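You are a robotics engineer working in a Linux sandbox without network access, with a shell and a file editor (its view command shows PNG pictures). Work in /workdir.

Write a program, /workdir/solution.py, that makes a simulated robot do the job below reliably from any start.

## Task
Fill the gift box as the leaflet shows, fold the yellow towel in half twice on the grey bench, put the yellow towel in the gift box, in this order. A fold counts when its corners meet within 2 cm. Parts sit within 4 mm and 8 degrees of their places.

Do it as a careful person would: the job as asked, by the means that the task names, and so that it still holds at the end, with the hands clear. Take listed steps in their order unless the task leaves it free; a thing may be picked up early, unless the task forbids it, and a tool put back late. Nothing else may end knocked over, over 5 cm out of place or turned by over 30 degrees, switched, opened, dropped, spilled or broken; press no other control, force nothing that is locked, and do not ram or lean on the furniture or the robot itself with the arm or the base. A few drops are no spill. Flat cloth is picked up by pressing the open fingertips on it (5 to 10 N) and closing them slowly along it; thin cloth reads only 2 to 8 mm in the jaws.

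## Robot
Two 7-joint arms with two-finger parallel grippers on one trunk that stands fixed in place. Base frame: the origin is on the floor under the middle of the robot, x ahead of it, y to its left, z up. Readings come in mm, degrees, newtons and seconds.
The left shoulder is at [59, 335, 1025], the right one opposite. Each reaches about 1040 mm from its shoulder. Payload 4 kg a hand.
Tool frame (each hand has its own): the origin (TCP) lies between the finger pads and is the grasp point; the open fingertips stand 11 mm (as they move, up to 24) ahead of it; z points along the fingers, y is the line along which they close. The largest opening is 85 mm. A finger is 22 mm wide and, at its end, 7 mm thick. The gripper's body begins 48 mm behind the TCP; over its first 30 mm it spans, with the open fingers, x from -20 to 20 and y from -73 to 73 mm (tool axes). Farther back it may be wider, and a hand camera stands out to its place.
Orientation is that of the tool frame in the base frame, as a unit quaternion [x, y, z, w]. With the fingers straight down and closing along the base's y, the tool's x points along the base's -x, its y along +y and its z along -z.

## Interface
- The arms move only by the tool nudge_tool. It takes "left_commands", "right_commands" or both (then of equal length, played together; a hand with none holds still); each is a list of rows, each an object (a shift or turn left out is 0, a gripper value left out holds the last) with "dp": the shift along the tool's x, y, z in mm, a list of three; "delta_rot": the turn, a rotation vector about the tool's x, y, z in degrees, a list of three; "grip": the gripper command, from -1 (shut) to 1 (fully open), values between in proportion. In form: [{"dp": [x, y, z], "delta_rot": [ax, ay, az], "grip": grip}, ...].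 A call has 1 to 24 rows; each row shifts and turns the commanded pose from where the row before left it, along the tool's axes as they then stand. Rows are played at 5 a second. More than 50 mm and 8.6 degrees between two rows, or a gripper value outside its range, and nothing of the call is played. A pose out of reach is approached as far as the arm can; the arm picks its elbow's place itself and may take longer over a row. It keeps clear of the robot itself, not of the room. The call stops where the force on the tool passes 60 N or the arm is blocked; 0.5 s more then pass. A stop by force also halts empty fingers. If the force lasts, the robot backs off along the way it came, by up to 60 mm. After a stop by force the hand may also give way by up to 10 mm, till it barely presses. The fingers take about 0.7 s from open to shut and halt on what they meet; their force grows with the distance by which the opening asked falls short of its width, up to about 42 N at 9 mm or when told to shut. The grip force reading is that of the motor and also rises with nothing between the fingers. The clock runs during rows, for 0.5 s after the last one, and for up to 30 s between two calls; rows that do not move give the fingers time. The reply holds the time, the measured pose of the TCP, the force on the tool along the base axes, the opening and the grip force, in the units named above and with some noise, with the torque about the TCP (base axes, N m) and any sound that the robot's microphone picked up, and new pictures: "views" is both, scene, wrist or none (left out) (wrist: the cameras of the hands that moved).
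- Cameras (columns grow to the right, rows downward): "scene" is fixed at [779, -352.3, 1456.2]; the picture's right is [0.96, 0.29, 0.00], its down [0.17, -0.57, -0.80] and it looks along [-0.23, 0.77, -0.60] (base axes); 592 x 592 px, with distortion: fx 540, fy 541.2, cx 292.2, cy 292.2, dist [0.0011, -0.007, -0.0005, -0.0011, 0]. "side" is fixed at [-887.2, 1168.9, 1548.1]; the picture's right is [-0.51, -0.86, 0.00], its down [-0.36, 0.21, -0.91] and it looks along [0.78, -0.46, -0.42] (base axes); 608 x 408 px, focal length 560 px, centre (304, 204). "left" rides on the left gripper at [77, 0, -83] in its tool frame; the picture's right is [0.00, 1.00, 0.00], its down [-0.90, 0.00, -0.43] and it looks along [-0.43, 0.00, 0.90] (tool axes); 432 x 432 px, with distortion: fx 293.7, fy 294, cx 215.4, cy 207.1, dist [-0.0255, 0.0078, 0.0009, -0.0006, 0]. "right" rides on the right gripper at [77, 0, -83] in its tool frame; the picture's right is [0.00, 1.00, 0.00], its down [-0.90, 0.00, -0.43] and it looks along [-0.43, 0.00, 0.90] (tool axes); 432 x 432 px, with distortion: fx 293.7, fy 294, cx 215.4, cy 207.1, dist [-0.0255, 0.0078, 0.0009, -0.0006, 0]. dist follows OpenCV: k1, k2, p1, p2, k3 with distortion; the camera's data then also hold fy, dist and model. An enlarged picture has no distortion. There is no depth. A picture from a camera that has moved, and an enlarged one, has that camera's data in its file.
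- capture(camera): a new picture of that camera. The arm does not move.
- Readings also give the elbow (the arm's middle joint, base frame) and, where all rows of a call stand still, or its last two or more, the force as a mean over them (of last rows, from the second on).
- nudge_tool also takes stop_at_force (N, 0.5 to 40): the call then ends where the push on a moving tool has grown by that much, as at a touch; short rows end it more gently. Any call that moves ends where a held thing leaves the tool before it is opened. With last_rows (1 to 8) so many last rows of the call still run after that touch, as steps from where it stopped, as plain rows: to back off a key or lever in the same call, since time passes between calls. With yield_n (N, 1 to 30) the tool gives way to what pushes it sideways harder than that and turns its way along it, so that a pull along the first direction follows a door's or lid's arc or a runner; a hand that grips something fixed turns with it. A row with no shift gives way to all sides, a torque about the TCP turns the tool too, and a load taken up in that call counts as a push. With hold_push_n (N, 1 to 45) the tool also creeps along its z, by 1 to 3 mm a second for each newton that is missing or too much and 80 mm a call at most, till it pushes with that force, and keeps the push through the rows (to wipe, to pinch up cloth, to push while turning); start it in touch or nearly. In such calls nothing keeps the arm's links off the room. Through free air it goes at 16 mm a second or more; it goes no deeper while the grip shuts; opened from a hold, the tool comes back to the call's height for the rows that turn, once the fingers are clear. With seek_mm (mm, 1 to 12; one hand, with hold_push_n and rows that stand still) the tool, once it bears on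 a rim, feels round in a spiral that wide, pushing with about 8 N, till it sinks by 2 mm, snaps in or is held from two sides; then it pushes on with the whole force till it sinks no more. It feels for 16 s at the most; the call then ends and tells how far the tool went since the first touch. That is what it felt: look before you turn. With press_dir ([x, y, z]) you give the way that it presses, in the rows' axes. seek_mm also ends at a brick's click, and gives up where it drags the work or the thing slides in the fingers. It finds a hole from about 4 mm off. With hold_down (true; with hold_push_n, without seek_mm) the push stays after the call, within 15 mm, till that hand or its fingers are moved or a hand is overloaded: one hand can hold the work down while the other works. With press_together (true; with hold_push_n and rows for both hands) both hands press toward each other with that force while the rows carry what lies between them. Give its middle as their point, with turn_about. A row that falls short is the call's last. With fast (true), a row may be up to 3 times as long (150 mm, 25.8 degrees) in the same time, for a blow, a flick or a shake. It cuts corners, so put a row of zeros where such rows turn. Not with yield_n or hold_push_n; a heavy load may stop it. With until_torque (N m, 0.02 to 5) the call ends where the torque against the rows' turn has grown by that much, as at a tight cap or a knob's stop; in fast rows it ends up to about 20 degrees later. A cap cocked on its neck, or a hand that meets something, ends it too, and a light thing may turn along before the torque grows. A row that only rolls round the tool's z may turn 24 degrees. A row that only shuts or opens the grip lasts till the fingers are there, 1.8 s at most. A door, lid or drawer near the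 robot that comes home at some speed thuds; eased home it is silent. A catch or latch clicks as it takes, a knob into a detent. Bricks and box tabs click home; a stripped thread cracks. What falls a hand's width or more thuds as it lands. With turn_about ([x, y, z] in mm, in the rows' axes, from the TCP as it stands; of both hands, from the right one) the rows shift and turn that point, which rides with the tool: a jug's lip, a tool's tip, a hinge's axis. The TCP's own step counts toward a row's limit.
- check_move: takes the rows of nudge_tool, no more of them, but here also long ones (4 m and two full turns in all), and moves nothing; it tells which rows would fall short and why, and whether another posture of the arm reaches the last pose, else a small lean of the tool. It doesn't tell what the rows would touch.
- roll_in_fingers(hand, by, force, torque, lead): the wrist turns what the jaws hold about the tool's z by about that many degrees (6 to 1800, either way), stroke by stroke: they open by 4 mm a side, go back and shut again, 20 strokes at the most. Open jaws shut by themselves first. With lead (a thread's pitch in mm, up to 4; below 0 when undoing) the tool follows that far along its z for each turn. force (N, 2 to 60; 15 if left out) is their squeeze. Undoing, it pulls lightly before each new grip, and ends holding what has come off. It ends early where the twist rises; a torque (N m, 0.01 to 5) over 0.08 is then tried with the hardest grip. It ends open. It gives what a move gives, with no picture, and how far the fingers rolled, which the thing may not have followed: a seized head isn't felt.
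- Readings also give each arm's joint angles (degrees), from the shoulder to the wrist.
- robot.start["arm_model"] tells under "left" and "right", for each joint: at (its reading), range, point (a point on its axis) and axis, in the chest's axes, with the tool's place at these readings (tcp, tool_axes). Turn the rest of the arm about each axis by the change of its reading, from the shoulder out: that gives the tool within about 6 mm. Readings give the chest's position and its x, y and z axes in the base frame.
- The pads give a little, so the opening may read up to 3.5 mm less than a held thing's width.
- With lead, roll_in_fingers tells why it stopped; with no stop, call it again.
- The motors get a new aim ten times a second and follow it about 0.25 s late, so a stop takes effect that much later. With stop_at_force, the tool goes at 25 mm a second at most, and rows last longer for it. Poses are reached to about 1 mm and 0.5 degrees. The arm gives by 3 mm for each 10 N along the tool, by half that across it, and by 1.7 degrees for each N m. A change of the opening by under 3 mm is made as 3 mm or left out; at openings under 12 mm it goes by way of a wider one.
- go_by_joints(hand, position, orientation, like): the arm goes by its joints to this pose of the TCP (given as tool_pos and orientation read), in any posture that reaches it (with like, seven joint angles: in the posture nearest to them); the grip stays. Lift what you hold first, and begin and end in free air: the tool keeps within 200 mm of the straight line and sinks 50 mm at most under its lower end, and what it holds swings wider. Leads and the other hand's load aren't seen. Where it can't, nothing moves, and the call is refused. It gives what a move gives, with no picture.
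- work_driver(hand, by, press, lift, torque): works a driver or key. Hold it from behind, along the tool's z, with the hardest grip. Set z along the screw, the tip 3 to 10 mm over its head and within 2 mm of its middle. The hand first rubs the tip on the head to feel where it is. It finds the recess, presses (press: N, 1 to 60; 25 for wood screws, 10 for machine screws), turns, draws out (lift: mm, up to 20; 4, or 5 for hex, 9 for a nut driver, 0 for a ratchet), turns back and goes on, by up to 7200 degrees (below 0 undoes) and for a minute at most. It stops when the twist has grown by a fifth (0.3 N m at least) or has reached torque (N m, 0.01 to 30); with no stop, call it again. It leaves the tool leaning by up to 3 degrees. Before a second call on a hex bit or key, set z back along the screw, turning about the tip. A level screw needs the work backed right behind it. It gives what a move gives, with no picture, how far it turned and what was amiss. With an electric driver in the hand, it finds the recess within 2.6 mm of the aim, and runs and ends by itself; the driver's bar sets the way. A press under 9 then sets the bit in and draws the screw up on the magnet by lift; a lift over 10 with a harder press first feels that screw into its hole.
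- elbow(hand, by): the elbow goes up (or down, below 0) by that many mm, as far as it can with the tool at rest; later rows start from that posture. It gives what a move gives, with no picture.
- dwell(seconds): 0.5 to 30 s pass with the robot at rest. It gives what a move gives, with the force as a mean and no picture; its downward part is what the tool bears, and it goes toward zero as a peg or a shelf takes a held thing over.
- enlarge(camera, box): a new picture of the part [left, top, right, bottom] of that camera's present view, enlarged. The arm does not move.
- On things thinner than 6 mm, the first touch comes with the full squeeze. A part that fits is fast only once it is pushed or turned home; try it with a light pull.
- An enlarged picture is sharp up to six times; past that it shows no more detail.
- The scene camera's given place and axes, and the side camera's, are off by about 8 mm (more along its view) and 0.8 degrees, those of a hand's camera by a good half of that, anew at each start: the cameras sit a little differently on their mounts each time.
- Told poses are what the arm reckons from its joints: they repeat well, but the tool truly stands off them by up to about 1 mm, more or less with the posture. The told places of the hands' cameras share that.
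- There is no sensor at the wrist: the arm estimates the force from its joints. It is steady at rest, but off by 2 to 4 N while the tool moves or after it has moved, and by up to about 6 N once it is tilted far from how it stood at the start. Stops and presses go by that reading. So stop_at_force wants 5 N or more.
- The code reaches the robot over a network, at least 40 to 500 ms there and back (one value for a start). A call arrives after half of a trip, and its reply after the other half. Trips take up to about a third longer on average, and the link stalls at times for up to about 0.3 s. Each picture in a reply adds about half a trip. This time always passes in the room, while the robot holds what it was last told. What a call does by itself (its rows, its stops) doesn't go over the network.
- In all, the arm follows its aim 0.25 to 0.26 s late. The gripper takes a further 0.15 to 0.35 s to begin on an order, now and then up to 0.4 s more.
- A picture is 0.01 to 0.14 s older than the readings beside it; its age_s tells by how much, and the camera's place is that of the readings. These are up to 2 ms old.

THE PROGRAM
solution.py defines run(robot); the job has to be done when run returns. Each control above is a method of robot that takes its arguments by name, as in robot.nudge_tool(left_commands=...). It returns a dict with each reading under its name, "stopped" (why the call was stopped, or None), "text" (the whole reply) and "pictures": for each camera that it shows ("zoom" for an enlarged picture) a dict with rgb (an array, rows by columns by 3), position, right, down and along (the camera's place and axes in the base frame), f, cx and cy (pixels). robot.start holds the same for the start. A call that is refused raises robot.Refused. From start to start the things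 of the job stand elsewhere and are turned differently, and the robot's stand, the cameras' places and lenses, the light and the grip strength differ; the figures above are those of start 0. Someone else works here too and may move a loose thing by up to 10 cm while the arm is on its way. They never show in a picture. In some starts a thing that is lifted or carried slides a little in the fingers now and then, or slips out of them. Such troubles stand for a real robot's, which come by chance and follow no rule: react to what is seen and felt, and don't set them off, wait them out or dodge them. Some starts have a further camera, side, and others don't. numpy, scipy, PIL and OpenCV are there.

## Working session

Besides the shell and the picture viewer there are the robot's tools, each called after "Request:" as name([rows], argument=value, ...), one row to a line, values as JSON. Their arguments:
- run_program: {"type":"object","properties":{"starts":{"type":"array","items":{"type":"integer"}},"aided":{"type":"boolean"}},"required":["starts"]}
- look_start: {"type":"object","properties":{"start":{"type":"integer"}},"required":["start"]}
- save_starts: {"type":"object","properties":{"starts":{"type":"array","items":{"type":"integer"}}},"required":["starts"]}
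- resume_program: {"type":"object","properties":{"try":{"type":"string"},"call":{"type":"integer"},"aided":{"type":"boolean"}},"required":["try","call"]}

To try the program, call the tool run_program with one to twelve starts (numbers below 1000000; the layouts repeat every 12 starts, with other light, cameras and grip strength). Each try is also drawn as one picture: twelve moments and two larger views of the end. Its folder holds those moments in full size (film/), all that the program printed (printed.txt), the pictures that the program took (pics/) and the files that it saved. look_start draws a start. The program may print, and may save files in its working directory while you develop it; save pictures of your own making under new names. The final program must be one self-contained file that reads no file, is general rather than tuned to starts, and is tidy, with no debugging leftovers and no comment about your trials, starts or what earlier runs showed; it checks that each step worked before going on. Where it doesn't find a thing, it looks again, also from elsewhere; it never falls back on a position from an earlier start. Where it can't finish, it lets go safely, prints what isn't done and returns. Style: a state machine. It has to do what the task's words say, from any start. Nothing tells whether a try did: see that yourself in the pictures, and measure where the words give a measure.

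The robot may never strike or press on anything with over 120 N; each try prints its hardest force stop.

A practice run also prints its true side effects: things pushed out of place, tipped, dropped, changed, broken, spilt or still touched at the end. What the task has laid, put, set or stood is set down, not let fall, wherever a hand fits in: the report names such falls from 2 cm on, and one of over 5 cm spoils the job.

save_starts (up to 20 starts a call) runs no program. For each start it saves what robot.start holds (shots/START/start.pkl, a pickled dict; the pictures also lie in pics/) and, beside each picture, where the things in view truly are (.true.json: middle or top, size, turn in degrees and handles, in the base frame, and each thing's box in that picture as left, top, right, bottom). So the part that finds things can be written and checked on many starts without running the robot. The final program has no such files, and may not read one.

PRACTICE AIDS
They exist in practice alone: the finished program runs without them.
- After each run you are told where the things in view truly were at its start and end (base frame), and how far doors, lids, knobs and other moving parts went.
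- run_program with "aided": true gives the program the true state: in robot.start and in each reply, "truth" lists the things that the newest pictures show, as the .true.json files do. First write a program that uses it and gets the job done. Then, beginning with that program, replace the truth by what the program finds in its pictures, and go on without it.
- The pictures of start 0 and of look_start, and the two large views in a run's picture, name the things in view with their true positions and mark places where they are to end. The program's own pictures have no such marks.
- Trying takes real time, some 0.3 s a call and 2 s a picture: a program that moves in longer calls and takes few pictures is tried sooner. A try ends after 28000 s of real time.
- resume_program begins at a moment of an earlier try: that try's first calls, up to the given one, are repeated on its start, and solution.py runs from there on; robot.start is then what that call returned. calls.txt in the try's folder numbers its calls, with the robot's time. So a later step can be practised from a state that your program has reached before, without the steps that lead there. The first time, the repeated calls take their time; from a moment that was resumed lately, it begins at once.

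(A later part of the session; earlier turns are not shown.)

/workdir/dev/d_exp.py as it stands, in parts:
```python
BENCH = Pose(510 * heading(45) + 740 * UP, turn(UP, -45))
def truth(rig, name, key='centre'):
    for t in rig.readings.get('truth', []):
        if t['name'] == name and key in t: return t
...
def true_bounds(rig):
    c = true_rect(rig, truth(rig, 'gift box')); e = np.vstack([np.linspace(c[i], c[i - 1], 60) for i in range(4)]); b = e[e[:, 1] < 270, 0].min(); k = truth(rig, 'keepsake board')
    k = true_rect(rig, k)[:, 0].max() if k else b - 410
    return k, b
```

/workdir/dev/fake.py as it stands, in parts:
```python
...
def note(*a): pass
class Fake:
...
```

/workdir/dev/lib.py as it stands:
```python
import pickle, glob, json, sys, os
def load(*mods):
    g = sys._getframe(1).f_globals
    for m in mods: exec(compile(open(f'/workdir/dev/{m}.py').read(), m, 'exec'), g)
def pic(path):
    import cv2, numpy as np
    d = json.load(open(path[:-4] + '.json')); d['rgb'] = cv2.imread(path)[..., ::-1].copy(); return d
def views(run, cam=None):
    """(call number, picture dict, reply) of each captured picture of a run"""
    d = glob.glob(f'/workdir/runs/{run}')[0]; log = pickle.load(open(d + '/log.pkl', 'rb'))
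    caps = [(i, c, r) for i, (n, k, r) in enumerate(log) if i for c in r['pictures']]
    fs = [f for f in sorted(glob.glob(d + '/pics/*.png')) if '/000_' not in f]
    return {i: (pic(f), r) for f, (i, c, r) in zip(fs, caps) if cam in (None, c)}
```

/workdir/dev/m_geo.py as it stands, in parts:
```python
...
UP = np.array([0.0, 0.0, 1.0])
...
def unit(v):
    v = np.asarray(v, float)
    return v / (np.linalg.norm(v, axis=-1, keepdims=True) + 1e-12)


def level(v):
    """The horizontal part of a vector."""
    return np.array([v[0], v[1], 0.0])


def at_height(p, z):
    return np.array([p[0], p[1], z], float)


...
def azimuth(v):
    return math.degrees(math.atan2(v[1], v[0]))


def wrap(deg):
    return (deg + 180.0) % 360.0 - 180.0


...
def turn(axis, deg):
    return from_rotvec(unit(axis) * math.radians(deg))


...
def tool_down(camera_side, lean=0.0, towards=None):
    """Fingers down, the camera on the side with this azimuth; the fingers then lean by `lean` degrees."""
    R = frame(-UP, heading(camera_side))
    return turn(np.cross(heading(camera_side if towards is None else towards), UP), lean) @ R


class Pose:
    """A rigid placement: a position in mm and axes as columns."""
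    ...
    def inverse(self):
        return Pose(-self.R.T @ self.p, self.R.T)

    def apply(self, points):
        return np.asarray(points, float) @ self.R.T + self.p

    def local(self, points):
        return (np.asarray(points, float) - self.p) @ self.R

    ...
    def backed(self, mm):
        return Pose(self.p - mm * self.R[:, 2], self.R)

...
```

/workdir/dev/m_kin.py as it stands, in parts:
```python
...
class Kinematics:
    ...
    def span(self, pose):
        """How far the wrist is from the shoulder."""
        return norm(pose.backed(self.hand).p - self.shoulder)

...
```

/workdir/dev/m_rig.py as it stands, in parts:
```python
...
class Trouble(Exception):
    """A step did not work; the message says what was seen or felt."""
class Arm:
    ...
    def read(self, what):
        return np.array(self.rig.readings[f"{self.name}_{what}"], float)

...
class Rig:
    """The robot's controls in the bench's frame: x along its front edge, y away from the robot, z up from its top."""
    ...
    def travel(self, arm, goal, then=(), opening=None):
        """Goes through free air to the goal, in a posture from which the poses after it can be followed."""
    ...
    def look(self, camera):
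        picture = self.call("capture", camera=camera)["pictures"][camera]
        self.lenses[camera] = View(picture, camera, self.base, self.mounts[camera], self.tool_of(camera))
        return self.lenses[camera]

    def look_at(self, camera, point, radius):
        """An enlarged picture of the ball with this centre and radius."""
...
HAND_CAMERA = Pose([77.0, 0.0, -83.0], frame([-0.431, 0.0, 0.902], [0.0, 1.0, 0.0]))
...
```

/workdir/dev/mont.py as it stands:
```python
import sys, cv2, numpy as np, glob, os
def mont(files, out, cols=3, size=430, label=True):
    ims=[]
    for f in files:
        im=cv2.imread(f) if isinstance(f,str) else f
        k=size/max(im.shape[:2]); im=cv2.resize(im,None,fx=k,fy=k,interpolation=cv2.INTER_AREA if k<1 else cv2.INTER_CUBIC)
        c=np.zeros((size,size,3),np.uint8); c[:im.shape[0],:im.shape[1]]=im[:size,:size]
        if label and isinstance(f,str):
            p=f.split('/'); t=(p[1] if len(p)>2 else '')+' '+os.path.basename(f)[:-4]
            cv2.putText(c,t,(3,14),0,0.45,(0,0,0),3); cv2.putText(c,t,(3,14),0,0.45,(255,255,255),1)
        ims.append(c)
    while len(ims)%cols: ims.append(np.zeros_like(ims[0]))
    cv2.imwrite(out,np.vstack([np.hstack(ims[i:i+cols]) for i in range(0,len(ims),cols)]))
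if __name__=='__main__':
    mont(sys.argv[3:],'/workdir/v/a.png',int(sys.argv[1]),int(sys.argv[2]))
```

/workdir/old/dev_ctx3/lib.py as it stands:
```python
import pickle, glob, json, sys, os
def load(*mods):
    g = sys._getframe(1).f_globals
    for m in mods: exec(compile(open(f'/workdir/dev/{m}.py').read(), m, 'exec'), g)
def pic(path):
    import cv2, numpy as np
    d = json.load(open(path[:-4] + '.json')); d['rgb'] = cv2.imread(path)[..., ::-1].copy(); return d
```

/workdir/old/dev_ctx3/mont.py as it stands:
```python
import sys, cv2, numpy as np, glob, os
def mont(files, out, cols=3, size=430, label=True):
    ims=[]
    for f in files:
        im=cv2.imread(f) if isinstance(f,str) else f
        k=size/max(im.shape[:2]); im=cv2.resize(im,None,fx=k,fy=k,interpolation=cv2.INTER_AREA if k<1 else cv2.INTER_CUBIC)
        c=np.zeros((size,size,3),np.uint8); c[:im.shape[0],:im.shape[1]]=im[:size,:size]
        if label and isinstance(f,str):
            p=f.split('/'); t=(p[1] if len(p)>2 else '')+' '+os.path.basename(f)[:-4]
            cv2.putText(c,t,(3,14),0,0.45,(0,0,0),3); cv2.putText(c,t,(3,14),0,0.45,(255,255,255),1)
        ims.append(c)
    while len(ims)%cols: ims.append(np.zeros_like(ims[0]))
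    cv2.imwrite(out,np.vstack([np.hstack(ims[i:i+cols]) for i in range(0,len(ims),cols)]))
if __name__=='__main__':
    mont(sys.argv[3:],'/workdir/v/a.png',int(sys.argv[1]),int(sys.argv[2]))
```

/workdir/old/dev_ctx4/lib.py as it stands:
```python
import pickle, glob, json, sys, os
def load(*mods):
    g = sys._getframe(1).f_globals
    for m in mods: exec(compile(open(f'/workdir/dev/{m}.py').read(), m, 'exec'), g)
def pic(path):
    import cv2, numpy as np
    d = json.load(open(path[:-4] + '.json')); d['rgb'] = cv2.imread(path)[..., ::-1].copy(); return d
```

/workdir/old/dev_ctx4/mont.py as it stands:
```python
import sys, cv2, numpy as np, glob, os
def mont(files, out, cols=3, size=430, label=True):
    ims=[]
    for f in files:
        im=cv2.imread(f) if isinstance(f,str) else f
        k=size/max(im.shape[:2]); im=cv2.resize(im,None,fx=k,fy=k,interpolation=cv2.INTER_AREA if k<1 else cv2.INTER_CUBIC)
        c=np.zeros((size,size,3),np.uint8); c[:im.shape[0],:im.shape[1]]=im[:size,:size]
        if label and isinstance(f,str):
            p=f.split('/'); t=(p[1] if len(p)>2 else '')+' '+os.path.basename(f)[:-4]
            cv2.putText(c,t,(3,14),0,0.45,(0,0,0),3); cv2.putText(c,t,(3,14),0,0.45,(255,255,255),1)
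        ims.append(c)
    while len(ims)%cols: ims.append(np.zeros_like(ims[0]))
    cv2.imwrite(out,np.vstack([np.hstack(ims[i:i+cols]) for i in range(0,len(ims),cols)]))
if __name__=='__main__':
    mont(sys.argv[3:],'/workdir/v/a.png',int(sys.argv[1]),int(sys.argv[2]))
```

```bash
cd /workdir
ls shots/0 shots/0/pics; python3 - <<'E'
import json
d=json.load(open('/workdir/shots/0/pics/000_scene.true.json'))
for t in d['things']: print(json.dumps(t)[:420])
print([k for k in d])
E
```

```text
shots/0:
pics
start.pkl

shots/0/pics:
000_left.json
000_left.png
000_left.true.json
000_right.json
000_right.png
000_right.true.json
000_scene.json
000_scene.png
000_scene.true.json
000_side.json
000_side.png
000_side.true.json
{"name": "gift box", "centre": [738.0, 257.0, 758.0], "size": [290.0, 270.0, 36.0], "yaw": 33.0, "tilt": 0, "foot_top_z": [740.0, 776.0], "box": [268, 342, 497, 519]}
{"name": "orange souvenir cup", "centre": [350.0, 728.0, 780.0], "size": [42.0, 41.0, 62.0], "yaw": -128.0, "tilt": 0, "foot_top_z": [749.0, 811.0], "box": [244, 217, 261, 247]}
{"name": "green sticker roll", "centre": [271.0, 662.0, 772.0], "size": [43.0, 43.0, 46.0], "yaw": -164.0, "tilt": 0, "foot_top_z": [749.0, 795.0], "box": [203, 231, 222, 257]}
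{"name": "purple pin box", "centre": [140.0, 599.0, 755.0], "size": [40.0, 30.0, 50.0], "yaw": -57.0, "tilt": 90, "foot_top_z": [740.0, 770.0], "box": [141, 244, 165, 265]}
{"name": "pink bead box", "centre": [412.0, 661.0, 770.0], "size": [44.0, 20.0, 60.0], "yaw": -128.0, "tilt": 0, "foot_top_z": [740.0, 800.0], "box": [258, 239, 277, 269]}
{"name": "red face paint stick", "centre": [474.0, 711.0, 749.0], "size": [19.0, 19.0, 70.0], "yaw": 45.0, "tilt": 90, "foot_top_z": [736.0, 762.0], "box": [289, 245, 309, 266]}
{"name": "blue face paint stick", "centre": [225.0, 592.0, 784.0], "size": [19.0, 19.0, 70.0], "yaw": 169.0, "tilt": 0, "foot_top_z": [749.0, 819.0], "box": [176, 237, 188, 266]}
{"name": "black face paint stick", "centre": [307.0, 552.0, 775.0], "size": [19.0, 19.0, 70.0], "yaw": -155.0, "tilt": 0, "foot_top_z": [740.0, 810.0], "box": [202, 255, 213, 285]}
{"name": "teal face paint stick", "centre": [289.0, 747.0, 784.0], "size": [19.0, 19.0, 70.0], "yaw": -62.0, "tilt": 0, "foot_top_z": [749.0, 819.0], "box": [228, 210, 237, 238]}
{"name": "yellow towel", "centre": [533.0, 498.0, 769.0], "corners": [[490.0, 398.0, 751.0], [619.0, 561.0, 750.0], [575.0, 604.0, 756.0], [445.0, 489.0, 768.0]], "top_z": 819.0, "own_corners": [[469.0, 410.0, 744.0], [542.0, 488.0, 742.0], [575.0, 604.0, 756.0], [504.0, 439.0, 800.0]], "lies_open": 0.16, "box": [253, 276, 344, 342]}
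{"name": "grey bench", "top": [912.0, 361.0, 740.0], "size": [1800.0, 780.0], "yaw": -45.0}
{"name": "gift box", "top": [779.0, 284.0, 744.0], "size": [182.0, 260.0], "yaw": 33.0}
{"name": "keepsake board", "centre": [308.0, 689.0, 751.0], "size": [130.0, 270.0, 23.0], "yaw": -45.0, "tilt": 0, "foot_top_z": [740.0, 763.0], "box": [171, 225, 291, 278]}
['time_s', 'things']
```

View /workdir/start0/pics/000_scene.png

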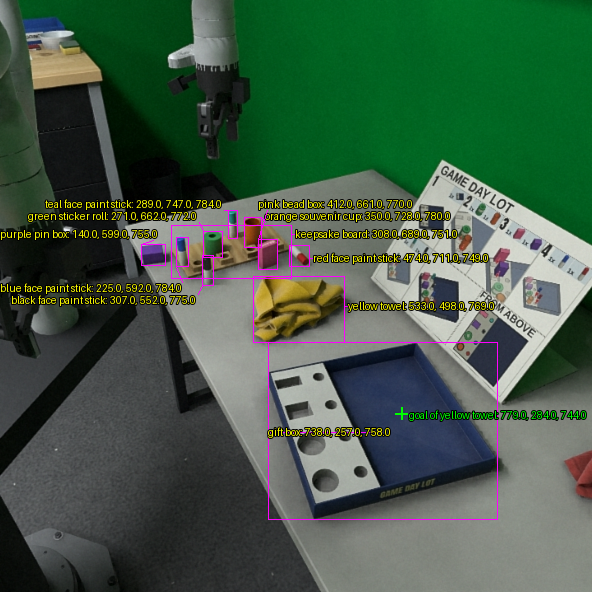

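```bash
cd /workdir; cat > dev/t_q.py <<'E'
from lib import *
load('m_geo','d_exp')
for s in range(20):
    T={}
    for f in sorted(glob.glob(f'/workdir/shots/{s}/pics/*.true.json')):
        for t in json.load(open(f))['things']:
            if 'centre' in t: T[t['name']]=t
    if s>=14: break
    o=f'{s}: '
    for n,t in T.items():
        if 'tilt' not in t: continue
        p=BENCH.local(t['centre'])
        nm=n.split()[0]
        o+=f"{nm}({p[0]:.0f},{p[1]:.0f},{p[2]:.0f} y{wrap(t['yaw']+45):.0f}"+(f" t{t['tilt']}" if t['tilt'] else '')+') '
    print(o, '\n   sizes', {n.split()[0]:t['size'] for n,t in T.items() if 'size' in t} if s in(0,1,5) else '')
E
cd dev; python3 t_q.py; cat m_kin.py
```

```text
0: gift(340,194,18 y78) orange(-267,252,40 y-83) green(-276,150,32 y-119) purple(-325,13,15 y-12 t90) pink(-176,249,30 y-83) red(-168,328,9 y90 t90) blue(-260,68,44 y-146) black(-173,97,35 y-110) teal(-324,223,44 y-17) keepsake(-269,195,11 y0)  
   sizes {'gift': [290.0, 270.0, 36.0], 'orange': [42.0, 41.0, 62.0], 'green': [43.0, 43.0, 46.0], 'purple': [40.0, 30.0, 50.0], 'pink': [44.0, 20.0, 60.0], 'red': [19.0, 19.0, 70.0], 'blue': [19.0, 19.0, 70.0], 'black': [19.0, 19.0, 70.0], 'teal': [19.0, 19.0, 70.0], 'keepsake': [130.0, 270.0, 23.0]}
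1: gift(424,173,18 y-1) orange(-231,375,20 y7 t88) green(-233,189,32 y164) purple(-216,127,34 y-175) pink(-223,248,39 y-17) red(-289,298,35 y-89) blue(-284,40,35 y-180) black(-161,178,44 y-90) teal(-126,26,35 y-100) keepsake(-205,180,11 y0) leaflet(107,467,133 y-3)  
   sizes {'gift': [290.0, 270.0, 36.0], 'orange': [42.0, 41.0, 62.0], 'green': [43.0, 43.0, 46.0], 'purple': [40.0, 30.0, 50.0], 'pink': [44.0, 20.0, 60.0], 'red': [19.0, 19.0, 70.0], 'blue': [19.0, 19.0, 70.0], 'black': [19.0, 19.0, 70.0], 'teal': [19.0, 19.0, 70.0], 'keepsake': [130.0, 270.0, 23.0], 'leaflet': [420.0, 193.0, 265.0]}
2: gift(334,183,18 y174) orange(-333,304,40 y-107) green(-360,112,32 y170) purple(-217,58,29 y158 t16) pink(-340,213,39 y0) red(-205,196,9 y88 t90) blue(-349,25,35 y-28) black(-233,327,35 y37) teal(-228,121,35 y-150)  
   sizes 
3: gift(379,196,18 y66) orange(-269,299,40 y137) green(-245,150,32 y91) purple(-267,90,34 y3) pink(-177,260,39 y12) red(-175,31,35 y12) blue(-338,112,35 y-155) black(-233,222,44 y103) teal(-241,27,35 y-11) keepsake(-238,194,11 y3)  
   sizes 
4: gift(269,196,18 y108) orange(-340,280,40 y0) green(-340,145,32 y0) purple(-321,3,20 y120 t90) pink(-366,205,39 y-9) red(-285,249,44 y-143) blue(-262,25,35 y-106) black(-386,330,35 y118) teal(-204,84,9 y-93 t90) keepsake(-305,180,11 y0)  
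   sizes 
5: gift(377,208,18 y-171) orange(-373,336,20 y97 t88) green(-335,182,32 y33) purple(-170,72,25 y83) pink(-273,319,39 y87) red(-217,78,44 y-168) blue(-319,97,44 y-95) black(-260,188,44 y-127) teal(-260,148,44 y57) keepsake(-271,213,11 y-4)  
   sizes {'gift': [290.0, 270.0, 36.0], 'orange': [42.0, 41.0, 62.0], 'green': [43.0, 43.0, 46.0], 'purple': [40.0, 30.0, 50.0], 'pink': [44.0, 20.0, 60.0], 'red': [19.0, 19.0, 70.0], 'blue': [19.0, 19.0, 70.0], 'black': [19.0, 19.0, 70.0], 'teal': [19.0, 19.0, 70.0], 'keepsake': [130.0, 270.0, 23.0]}
6: gift(405,201,18 y20) orange(-309,278,40 y-1) green(-189,32,29 y-53 t21) purple(-345,61,29 y168 t14) pink(-339,186,30 y-99) red(-171,162,35 y2) blue(-294,331,35 y68) black(-286,67,44 y46) teal(-270,142,44 y-143) keepsake(-255,180,11 y0)  
   sizes 
7: gift(425,198,18 y66) orange(-239,299,40 y64) green(-299,157,32 y169) purple(-233,63,34 y77) pink(-357,223,22 y-15 t90) red(-249,223,44 y-165) blue(-178,186,44 y144) black(-185,322,44 y101) teal(-338,279,35 y93) keepsake(-238,189,11 y4)  
   sizes 
8: gift(348,204,18 y-1) orange(-392,213,40 y98) green(-275,80,27 y-87 t14) purple(-478,56,15 y73 t90) pink(-257,329,10 y-83 t90) red(-361,264,44 y-1) blue(-359,63,44 y-120) black(-404,280,44 y-149) teal(-421,145,44 y48) keepsake(-362,180,11 y0)  
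   sizes 
9: gift(378,203,18 y151) orange(-338,312,20 y81 t88) green(-238,188,32 y15) purple(-177,35,20 y113 t90) pink(-322,75,10 y122 t90) red(-124,70,35 y12) blue(-122,241,35 y23) black(-122,285,35 y143) teal(-204,317,44 y-175) keepsake(-213,211,11 y0) leaflet(135,519,133 y2)  
   sizes 
10: gift(402,231,18 y90) orange(-432,284,20 y85 t88) green(-343,158,32 y2) purple(-216,97,29 y33 t15) pink(-346,226,39 y2) red(-293,112,44 y71) blue(-262,196,44 y87) black(-142,27,35 y62) teal(-341,27,35 y113) keepsake(-310,194,11 y2)  
   sizes 
11: gift(395,196,18 y-19) orange(-323,368,20 y9 t88) green(-262,160,32 y140) purple(-314,64,34 y68) pink(-306,229,39 y111) red(-171,60,35 y-147) blue(-361,172,9 y-90 t90) black(-175,145,35 y50) teal(-264,34,35 y-22) keepsake(-255,180,11 y0)  
   sizes 
12: gift(340,194,18 y78) orange(-267,252,40 y-83) green(-276,150,32 y-119) purple(-325,13,15 y-12 t90) pink(-176,249,30 y-83) red(-168,328,9 y90 t90) blue(-260,68,44 y-146) black(-173,97,35 y-110) teal(-324,223,44 y-17) keepsake(-269,195,11 y0)  
   sizes 
13: gift(424,173,18 y-1) orange(-231,375,20 y7 t88) green(-233,189,32 y164) purple(-216,127,34 y-175) pink(-223,248,39 y-17) red(-289,298,35 y-89) blue(-284,40,35 y-180) black(-161,178,44 y-90) teal(-126,26,35 y-100) keepsake(-205,180,11 y0) leaflet(107,467,133 y-3)  
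   sizes 


# ---------------------------------------------------------------- arm kinematics

def turns_about(axis, rad):
    """A stack of rotation matrices about the y (1) or z (2) axis."""
    c, s = np.cos(rad), np.sin(rad)
    i, j = (0, 1) if axis == 2 else (2, 0)
    R = np.zeros(np.shape(rad) + (3, 3))
    R[..., axis, axis] = 1
    R[..., i, i], R[..., i, j], R[..., j, i], R[..., j, j] = c, -s, s, c
    return R


class Kinematics:
    """The arm as a ball shoulder, an elbow and a ball wrist; good to a few degrees."""

    SWIVELS = np.radians(np.arange(-80, 81, 10))

    def __init__(self, model, chest):
        point, axis, tcp = chest.apply(model["point"]), np.array(model["axis"]) @ chest.R.T, chest.apply(model["tcp"])
        self.facing = chest.R
        self.shoulder = at_height(point[0], point[1][2])
        self.upper, self.fore = norm(point[3] - self.shoulder), norm(point[5] - point[3])
        self.hand = norm(tcp - point[5])
        self.sign = np.ones(7)
        self.sign[0::2] = np.sign([axis[0][2], axis[2] @ (point[3] - point[1]),
                                   axis[4] @ (point[5] - point[3]), axis[6] @ (tcp - point[5])])
        self.low, self.high = np.array(model["range"], float).T

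    def span(self, pose):
        """How far the wrist is from the shoulder."""
        return norm(pose.backed(self.hand).p - self.shoulder)

    def postures(self, pose):
        """Joint angles, elbow places and swivel angles of the postures that reach the pose."""
        wrist = pose.p - self.hand * pose.R[:, 2]
        span = norm(wrist - self.shoulder)
        if not 230 < span < self.upper + self.fore - 8:
            return np.zeros((0, 7)), np.zeros((0, 3)), np.zeros(0)
        line = (wrist - self.shoulder) / span
        above = unit(UP - line * line[2])
        along = (span ** 2 + self.upper ** 2 - self.fore ** 2) / (2 * span)
        out = np.outer(np.cos(self.SWIVELS), above) + np.outer(np.sin(self.SWIVELS), np.cross(line, above))
        elbow = self.shoulder + along * line + math.sqrt(self.upper ** 2 - along ** 2) * out
        a, b = unit(elbow - self.shoulder) @ self.facing, unit(wrist - elbow) @ self.facing
        found = []
        for back in (1, -1):
            q1, q2 = np.arctan2(back * a[:, 1], back * a[:, 0]), back * np.arccos(a[:, 2])
            R = turns_about(2, q1) @ turns_about(1, q2)
            f = np.einsum("nji,nj->ni", R, b)
            q3, q4 = np.arctan2(f[:, 1], f[:, 0]), np.arccos(f[:, 2])
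            R = R @ turns_about(2, q3) @ turns_about(1, q4)
            W = R.transpose(0, 2, 1) @ self.facing.T @ (pose.R * [-1, -1, 1])
            for flip in (1, -1):
                q5 = np.arctan2(flip * W[:, 1, 2], flip * W[:, 0, 2])
                q6 = flip * np.arccos(np.clip(W[:, 2, 2], -1, 1))
                q7 = np.arctan2(flip * W[:, 2, 1], -flip * W[:, 2, 0])
                found.append(np.degrees(np.column_stack([q1, q2, q3, q4, q5, q6, q7])) * self.sign)
        return np.vstack(found), np.tile(elbow, (4, 1)), np.tile(np.degrees(self.SWIVELS), 4)

    def slack(self, q):
        return np.minimum(q - self.low, self.high - q).min(axis=-1)

    def strain(self, q, swivel):
        """Low for postures with the elbow up and the joints far from their ends."""
        return (np.abs(swivel) * 0.5 + 0.15 * np.abs(q[:, 2]) + 0.1 * np.abs(q[:, 4]) + 0.05 * np.abs(q[:, 6])
                + 3 * np.maximum(0, 18 - self.slack(q)))

    def follow(self, poses, near=None, bound=False):
        """The best unbroken run of postures through the poses, as (strain, joint angles); None if there is none.

        It begins preferably near the given joint angles or, if `bound`, right at them."""
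        cost = runs = None
        for pose in poses:
            q, elbow, swivel = self.postures(pose)
            ok = (self.slack(q) > 2) & (elbow[:, 2] > self.shoulder[2] - 60)
            if not ok.any():
                return None
            q, own = q[ok], self.strain(q[ok], swivel[ok]) / len(poses)
            if runs is None:
                jump = 0.0 if near is None else np.abs(q - near).max(axis=1)
                cost = own + np.where(bound & (jump > 35), np.inf, 0.3 * jump)
                runs = q[:, None]
                continue
            jump = np.abs(q[:, None] - runs[None, :, -1]).max(axis=2)
            total = cost[None] + np.where(jump < 50, 0.1 * jump, np.inf)
            best = total.argmin(axis=1)
            cost = total.min(axis=1) + own
            runs = np.concatenate([runs[best], q[:, None]], axis=1)
        return (float(cost.min()), runs[cost.argmin()]) if np.isfinite(cost.min()) else None

    def skeleton(self, q):
        """The shoulder, elbow and wrist, and the tool's pose, at these joint angles."""
        R, points = self.facing, [self.shoulder]
        for i, a in enumerate(np.radians(np.asarray(q) * self.sign)):
            R = R @ turns_about(1 if i % 2 else 2, a)
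            if i % 2:
                points.append(points[-1] + R[:, 2] * (self.upper, self.fore, self.hand)[i // 2])
        return np.array(points[:3]), Pose(points[3], R * [-1, -1, 1])
```

```bash
cd /workdir; python3 dev/mont.py 4 432 $(for s in 0 1 2 3 4 5 6 7 8 9 10 11; do echo shots/$s/pics/000_left.png; done); ls v
```

```text
a.png
b.png
m0.png
m1.png
m2.png
```

View /workdir/v/a.png

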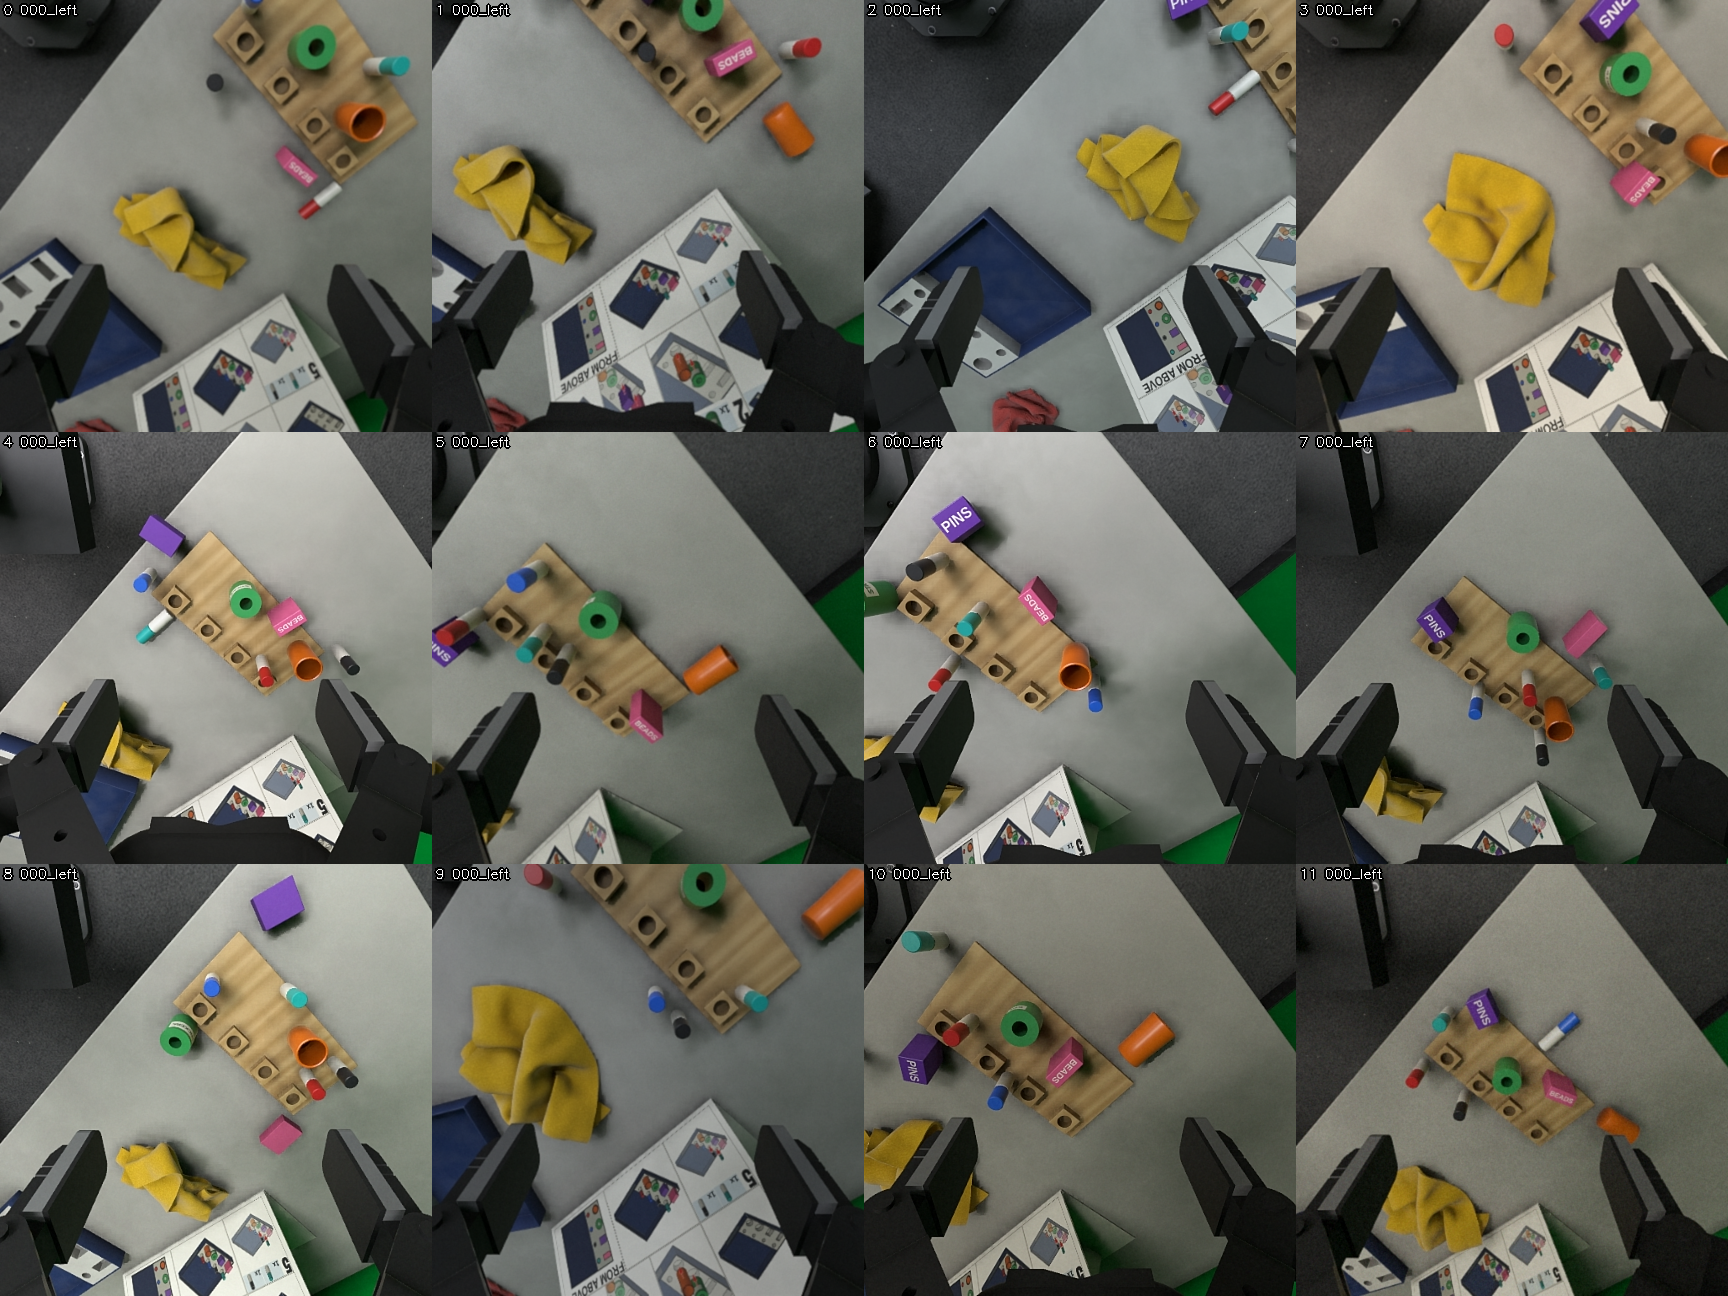

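```bash
cd /workdir; cat > dev/t_q2.py <<'E'
from lib import *
load('m_geo','d_exp')
for s in range(20):
    st=pickle.load(open(f'/workdir/shots/{s}/start.pkl','rb'))
    o=f'{s}: '
    for h in ('left','right'):
        p=st['pictures'][h]; T=Pose(st[h+'_tool_pos'],Rotation.from_quat(st[h+'_orientation']).as_matrix())
        C=T.inverse()*Pose(p['position'],np.column_stack([p['right'],p['down'],p['along']]))
        o+=f"{h} {C.p.round(0)} al{C.R[:,2].round(2)} r{C.R[:,0].round(2)} f{p['f']:.0f} {p['rgb'].shape[:2]} " if h=='left' else f"{C.p.round(0)}"
    p=st['pictures']['scene']; o+=f" scene {BENCH.local(p['position']).round()} f{p['f']:.0f} L{BENCH.local(st['left_tool_pos']).round()} R{BENCH.local(st['right_tool_pos']).round()}"
    print(o)
E
cd dev; python3 t_q2.py; cat fake.py t_f.py mont.py
```

```text
0: left [ 76.  -0. -84.] al[-0.43 -0.    0.9 ] r[-0.  1.  0.] f294 (432, 432) [ 77.  -1. -83.] scene [ 800. -208.  716.] f540 L[-131.  141.  337.] R[ 243. -223.  314.]
1: left [ 78.  -1. -83.] al[-0.43 -0.    0.9 ] r[-0.  1. -0.] f294 (432, 432) [ 78.   0. -83.] scene [ 765. -209.  808.] f606 L[-95. 236. 331.] R[ 212. -200.  225.]
2: left [ 77.  -1. -83.] al[-0.43 -0.    0.9 ] r[-0.  1.  0.] f294 (432, 432) [ 77.   0. -83.] scene [ 677. -136.  868.] f597 L[-20.  79. 354.] R[ 219. -204.  340.]
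3: left [ 76.   1. -84.] al[-0.43 -0.    0.9 ] r[-0.  1.  0.] f294 (432, 432) [ 76.  -0. -83.] scene [ 916. -123.  710.] f525 L[-104.  108.  315.] R[ 263. -241.  263.]
4: left [ 77.  -2. -83.] al[-0.43 -0.    0.9 ] r[0. 1. 0.] f294 (432, 432) [ 78.  -0. -83.] scene [730. -71. 808.] f562 L[-349.   78.  351.] R[ 237. -218.  276.]
5: left [ 75.   1. -84.] al[-0.43  0.    0.9 ] r[-0.  1. -0.] f294 (432, 432) [ 77.  -1. -82.] scene [ 794. -236.  741.] f545 L[-406.  187.  272.] R[ 234. -215.  300.]
6: left [ 78.   2. -83.] al[-0.43  0.    0.9 ] r[ 0.  1. -0.] f294 (432, 432) [ 76.   1. -82.] scene [ 739. -136.  913.] f560 L[-406.  189.  299.] R[ 225. -209.  314.]
7: left [ 77.  -1. -83.] al[-0.43  0.    0.9 ] r[-0.  1. -0.] f294 (432, 432) [ 78.   0. -83.] scene [1118. -516.  870.] f765 L[-351.   76.  319.] R[ 239. -219.  263.]
8: left [ 78.   1. -84.] al[-0.43 -0.    0.9 ] r[-0.  1.  0.] f294 (432, 432) [ 76.   1. -82.] scene [ 864. -298. 1153.] f761 L[-350.   76.  344.] R[ 236. -217.  340.]
9: left [ 76.  -0. -84.] al[-0.43 -0.    0.9 ] r[-0.  1.  0.] f294 (432, 432) [ 77.  -1. -82.] scene [ 895. -150.  748.] f510 L[-114.  234.  318.] R[ 265. -243.  328.]
10: left [ 78.   1. -83.] al[-0.43 -0.    0.9 ] r[-0.  1.  0.] f294 (432, 432) [ 76.   1. -82.] scene [-744. -138.  798.] f646 L[-407.  188.  287.] R[ 247. -226.  295.]
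11: left [ 78.   1. -83.] al[-0.43  0.    0.9 ] r[ 0.  1. -0.] f294 (432, 432) [ 76.   0. -82.] scene [1022. -489.  984.] f799 L[-350.   78.  356.] R[ 228. -211.  266.]
12: left [ 77.  -2. -83.] al[-0.43  0.    0.9 ] r[ 0.  1. -0.] f294 (432, 432) [ 78.   0. -82.] scene [ 583. -295.  895.] f550 L[-406.  190.  254.] R[ 265. -243.  267.]
13: left [ 77.   1. -83.] al[-0.43 -0.    0.9 ] r[0. 1. 0.] f294 (432, 432) [ 76.   0. -83.] scene [ 565. -268.  926.] f488 L[-107.  126.  271.] R[ 226. -208.  277.]
14: left [ 78.  -1. -84.] al[-0.43 -0.    0.9 ] r[-0.  1.  0.] f294 (432, 432) [ 78.   0. -82.] scene [1114. -385. 1417.] f799 L[-113.  108.  285.] R[ 240. -220.  275.]
15: left [ 77.  -1. -83.] al[-0.43 -0.    0.9 ] r[0. 1. 0.] f294 (432, 432) [ 78.  -0. -83.] scene [ 673. -158.  954.] f575 L[-406.  191.  306.] R[ 251. -230.  285.]
16: left [ 75.  -1. -83.] al[-0.43 -0.    0.9 ] r[-0.  1.  0.] f294 (432, 432) [ 77.  -1. -82.] scene [ 732. -260.  693.] f565 L[-406.  188.  259.] R[ 215. -201.  334.]
17: left [ 76.  -1. -83.] al[-0.43 -0.    0.9 ] r[-0.  1.  0.] f294 (432, 432) [ 77.   0. -82.] scene [ 798. -237. 1240.] f779 L[-351.   77.  325.] R[ 252. -231.  297.]
18: left [ 77.   1. -83.] al[-0.43 -0.    0.9 ] r[0. 1. 0.] f294 (432, 432) [ 76.  -0. -82.] scene [881. -91. 771.] f553 L[-406.  190.  303.] R[ 208. -197.  299.]
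19: left [ 77.  -2. -84.] al[-0.43 -0.    0.9 ] r[0. 1. 0.] f294 (432, 432) [ 78.   0. -82.] scene [ 887. -331.  663.] f537 L[-350.   76.  316.] R[ 218. -204.  290.]
"""kinematic stand-in for the robot: checks that the arms can follow the rows"""
from lib import *
load('m_geo','m_kin','m_rig','d_exp','m_out','m_cloth')
def note(*a): pass
class Fake:
    class Refused(Exception): pass
    def __init__(s,n):
        s.start=pickle.load(open(f'/workdir/shots/{n}/start.pkl','rb')); s.r={k:v for k,v in s.start.items()}
        s.r['truth']=json.load(open(f'/workdir/shots/{n}/pics/000_scene.true.json'))['things']; s.start['truth']=s.r['truth']
        s.K={h:Kinematics(s.start['arm_model'][h],Pose(s.start['chest position'])) for h in('left','right')}
        s.P={h:Pose(s.r[h+'_tool_pos'],Rotation.from_quat(s.r[h+'_orientation']).as_matrix()) for h in s.K}; s.t=0; s.tag=''
    def put(s,h,P,q):
        s.P[h]=P; s.r[h+'_tool_pos']=P.p; s.r[h+'_orientation']=Rotation.from_matrix(P.R).as_quat(); s.r[h+'_joint angles']=q; s.r[h+'_width']=5
    def gap(s):
        A,Bb=[np.vstack([k[0],k[1].backed(60).p]) for k in (s.K[h].skeleton(s.r[h+'_joint angles']) for h in('left','right'))]
        f=lambda X:np.vstack([np.linspace(X[i],X[i+1],12) for i in range(3)])
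        return np.linalg.norm(f(A)[:,None]-f(Bb)[None],axis=2).min()
    def nudge_tool(s,left_commands=None,right_commands=None,**kw):
        runs={}
        for h,rows in(('left',left_commands),('right',right_commands)):
            if not rows: continue
            ps=[s.P[h]]
            for r in rows: ps.append(ps[-1]*Pose(r.get('dp',[0,0,0]),from_rotvec(np.radians(r.get('delta_rot',[0,0,0])))))
            f=s.K[h].follow(ps,np.array(s.r[h+'_joint angles']),True)
            if f is None: print('  FAIL',s.tag,h,BENCH.local(ps[-1].p).round(),[int(s.K[h].follow([p]) is not None) for p in ps],np.round(s.r[h+'_joint angles'])); f=(0,[s.K[h].follow([ps[-1]])[1][0]]*len(ps))
            runs[h]=(ps,f[1]); 
        g=1e9;sl=1e9
        for i in range(len(ps)):
            for h,(p,q) in runs.items(): s.put(h,p[i],q[i]); sl=min(sl,s.K[h].slack(q[i]))
            g=min(g,s.gap())
        s.t+=len(ps)*.2+.6
        if g<120 or sl<3: print('  tight',s.tag,'gap',round(g),'slack',round(sl),str({h:(BENCH.local(s.P[h].p).round().astype(int).tolist(),np.round(s.r[h+'_joint angles']).astype(int).tolist()) for h in s.P}).replace(', ',','))
        return dict(s.r,stopped=None)
    def go_by_joints(s,hand,position,orientation,like):
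        print('  swing',s.tag,hand,BENCH.local(position).round(),np.round(like)); s.t+=4
        s.put(hand,Pose(position,Rotation.from_quat(orientation).as_matrix()),np.array(like)); return dict(s.r,stopped=None)
from fake import *
import fake
class T: 
    def __init__(s,p,a,f=0): s.p=np.array(p,float); s.inward=heading(a); s.flaw=f; s.angle=90
class O:
    def __init__(s,p,w,l): s.frame=Pose(p); s.size=np.array([w,l])
for n in map(int,sys.argv[1:]):
    f=Fake(n); rig=Rig(f,BENCH); s=Cloth(rig,*true_bounds(rig)); print(n,s.lane.p)
    box = truth(rig, 'gift box'); bay = rig.base * Pose(at_height(box['centre'], 744), turn(UP, box['yaw'])) * Pose([49, 0, 0])
    rig.look=lambda c:None; rig.look_at=lambda *a:None; fake.outline=lambda *a:np.zeros((2,3)); s.tell=lambda f:0
    f.tag='stand'; s.stand_by(); s.survey(); f.tag='left'; s.pinch(s.pinch_left(T(s.spot(40,300,0),-80,5)))
    s.free_tips=lambda r:[T(s.spot(-20,50,0),90)]; f.tag='wipe'; t=s.wipe_end(); f.tag='right'; s.pinch(s.pinch_right(t))
    f.tag='stretch'; w=s.stretch(); f.tag='wide'; s.lay_wide(w); s.free_tips=lambda r:[T(s.spot(30,90,0),100)]; f.tag='D'; t=s.next_corner(); s.pinch(s.pinch_left(t,140,150,-15))
    f.tag='st2'; s.stretch(); f.tag='flat'; s.lay_flat(255); s.stand_by(); s.survey(); print(f.t)
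    s.lower_hem=lambda e:e
    f.tag='f1'; s.fold_once(s.spot(-140,25,0),s.spot(140,25,0)); s.stand_by(); s.survey()
    f.tag='f2'; s.fold_again(O(s.spot(-145,20,0),282,208)); s.stand_by(); s.survey()
    f.tag='carry'; s.carry(O(s.spot(-145,20,0),145,208),bay); print(f.t)
import sys, cv2, numpy as np, glob, os
def mont(files, out, cols=3, size=430, label=True):
    ims=[]
    for f in files:
        im=cv2.imread(f) if isinstance(f,str) else f
        k=size/max(im.shape[:2]); im=cv2.resize(im,None,fx=k,fy=k,interpolation=cv2.INTER_AREA if k<1 else cv2.INTER_CUBIC)
        c=np.zeros((size,size,3),np.uint8); c[:im.shape[0],:im.shape[1]]=im[:size,:size]
        if label and isinstance(f,str):
            p=f.split('/'); t=(p[1] if len(p)>2 else '')+' '+os.path.basename(f)[:-4]
            cv2.putText(c,t,(3,14),0,0.45,(0,0,0),3); cv2.putText(c,t,(3,14),0,0.45,(255,255,255),1)
        ims.append(c)
    while len(ims)%cols: ims.append(np.zeros_like(ims[0]))
    cv2.imwrite(out,np.vstack([np.hstack(ims[i:i+cols]) for i in range(0,len(ims),cols)]))
if __name__=='__main__':
    mont(sys.argv[3:],'/workdir/v/a.png',int(sys.argv[1]),int(sys.argv[2]))
```

```bash
cd /workdir/dev; cat > e30.py <<'E'
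def viewpoint(arm, target, side, tilt, distance):
    R = tool_down(side, -tilt)
    about = np.cross(level(target - arm.kin.shoulder), UP)
    for lean in sorted(range(-70, 71, 2), key=abs):
        leaned = turn(about, lean) @ R
        pose = Pose(target - leaned @ HAND_CAMERA.apply(distance * unit([0, -0.15, 1])), leaned)
        if 300 < arm.kin.span(pose) < 695: return pose
    raise Trouble('no viewpoint')
def run(robot):
    rig = Rig(robot, BENCH); L = rig.left
    box = truth(rig, 'gift box'); B = rig.base * Pose(at_height(box['centre'], 740), turn(UP, box['yaw']))
    ins = B.apply([-92, 0, 25]); rad = azimuth(ins - L.kin.shoulder)
    k, _ = true_bounds(rig); mid = np.array([-280., 180, 20])
    def see(target, side, tilt, d):
        try:
            p = viewpoint(L, target, side, tilt, d); rig.travel(L, p); note('VIEW', side, p.p, L.joints); return rig.look('left')
        except (Trouble, robot.Refused) as e: note('TROUBLE', side, e)
    rig.travel(rig.right, Pose([260.0, -230.0, 280.0], tool_down(100, 10)))
    for side in (10, 95, 175, 245): see(mid, side, 8, 400)
    see(ins, rad + 145, -5, 330); see(ins, rad + 80, 0, 320); rig.look_at('scene', L.pose.backed(80).p, 170)
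    see(ins, rad, -25, 320)
    rig.look_at('left', B.apply([-92, 65, 25]), 75); rig.look_at('left', B.apply([-92, -65, 25]), 75); rig.look_at('scene', L.pose.backed(80).p, 170)
    see(ins, rad - 80, 0, 320); see(ins, rad - 145, -5, 330)
    lf = truth(rig, 'leaflet'); 
    if lf: c = rig.base.apply(lf['centre'])
    else: c = np.array([k + 330, 490, 130])
    see(c, -85, 10, 400)
    rig.look_at('left', c + [130, -50, -70], 85)
E
cat > t_f2.py <<'E'
from fake import *
import fake
exec(open(sys.argv[1]).read())
for n in map(int,sys.argv[2:]):
    f=Fake(n); Rig.look=lambda s,c:None; Rig.look_at=lambda *a:None; note=lambda *a:print(*[np.round(x) if isinstance(x,(float,np.ndarray)) else x for x in a]); print('==',n); run(f)
E
python3 t_f2.py e30.py 0 2 5
```

```text
== 0
  swing  left [-200.  194.  311.] [-41.  18.  -0.  84.   8.  80.  74.]
VIEW 10 [-200.  194.  311.] [-41.  18.   0.  84.   8.  80.  74.]
VIEW 95 [-287.  261.  311.] [-56.  34.  -0.  59.   1.  95.   6.]
VIEW 175 [-361.  187.  311.] [-72.  23.   0.  77.  -7.  84. -57.]
VIEW 245 [-314.  106.  311.] [ -70.    4.    0.  102.   -7.   69. -128.]
VIEW 178.0 [315.  99. 258.] [  13.   46.   -0.   46.    3.   90. -147.]
VIEW 113.0 [314. 119. 248.] [ 10.  46.  -0.  48.   0.  86. -78.]
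VIEW 33.0 [255.  60. 234.] [ 12.  19.   0. 103.   0.  33.  -0.]
VIEW -47.0 [332.  92. 248.] [13. 46.  0. 48.  0. 86. 78.]
VIEW -112.0 [314. 100. 258.] [ 10.  46.  -0.  46.  -3.  90. 147.]
VIEW -85 [110. 346. 395.] [-14.  34.  -0.  47.   7.  79. 143.]
== 2
  swing  left [-200.  194.  311.] [-41.  18.   0.  84.   8.  80.  74.]
VIEW 10 [-200.  194.  311.] [-41.  18.   0.  84.   8.  80.  74.]
VIEW 95 [-287.  261.  311.] [-56.  34.  -0.  59.   1.  95.   6.]
VIEW 175 [-361.  187.  311.] [-72.  23.  -0.  77.  -7.  84. -57.]
VIEW 245 [-314.  106.  311.] [ -70.    4.    0.  102.   -7.   69. -128.]
VIEW 178.0 [379. 142. 252.] [  13.   49.   -0.   43.    3.   79. -147.]
VIEW 113.0 [380. 163. 244.] [ 10.  49.  -0.  44.  -0.  75. -78.]
VIEW 33.0 [359. 130. 234.] [12. 34.  0. 78.  0. 43. -0.]
VIEW -47.0 [398. 136. 244.] [13. 49. -0. 44.  0. 75. 78.]
VIEW -112.0 [378. 143. 252.] [ 10.  49.   0.  43.  -3.  79. 147.]
VIEW -85 [ 85. 354. 399.] [-17.  35.  -0.  43.   7.  83. 147.]
== 5
  swing  left [-200.  194.  311.] [-41.  18.   0.  84.   8.  80.  74.]
VIEW 10 [-200.  194.  311.] [-41.  18.   0.  84.   8.  80.  74.]
VIEW 95 [-287.  261.  311.] [-56.  34.  -0.  60.   1.  95.   6.]
VIEW 175 [-361.  187.  311.] [-72.  23.   0.  77.  -7.  84. -57.]
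VIEW 245 [-314.  106.  311.] [ -70.    4.    0.  102.   -7.   69. -128.]
VIEW 180.0 [403. 177. 245.] [  12.   50.    0.   42.    3.   72. -148.]
VIEW 115.0 [404. 198. 238.] [  9.  51.  -0.  43.  -0.  69. -78.]
VIEW 35.0 [403. 177. 234.] [10. 43.  0. 61.  0. 51. -0.]
VIEW -45.0 [423. 171. 238.] [12. 51. -0. 43.  0. 69. 78.]
VIEW -110.0 [402. 177. 245.] [  9.  50.  -0.  42.  -3.  72. 148.]
VIEW -85 [118. 346. 395.] [-14.  35.  -0.  45.   8.  80. 143.]
```

```bash
cd /workdir; dev/mk e30.py
```

```text
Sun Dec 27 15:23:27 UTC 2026
```

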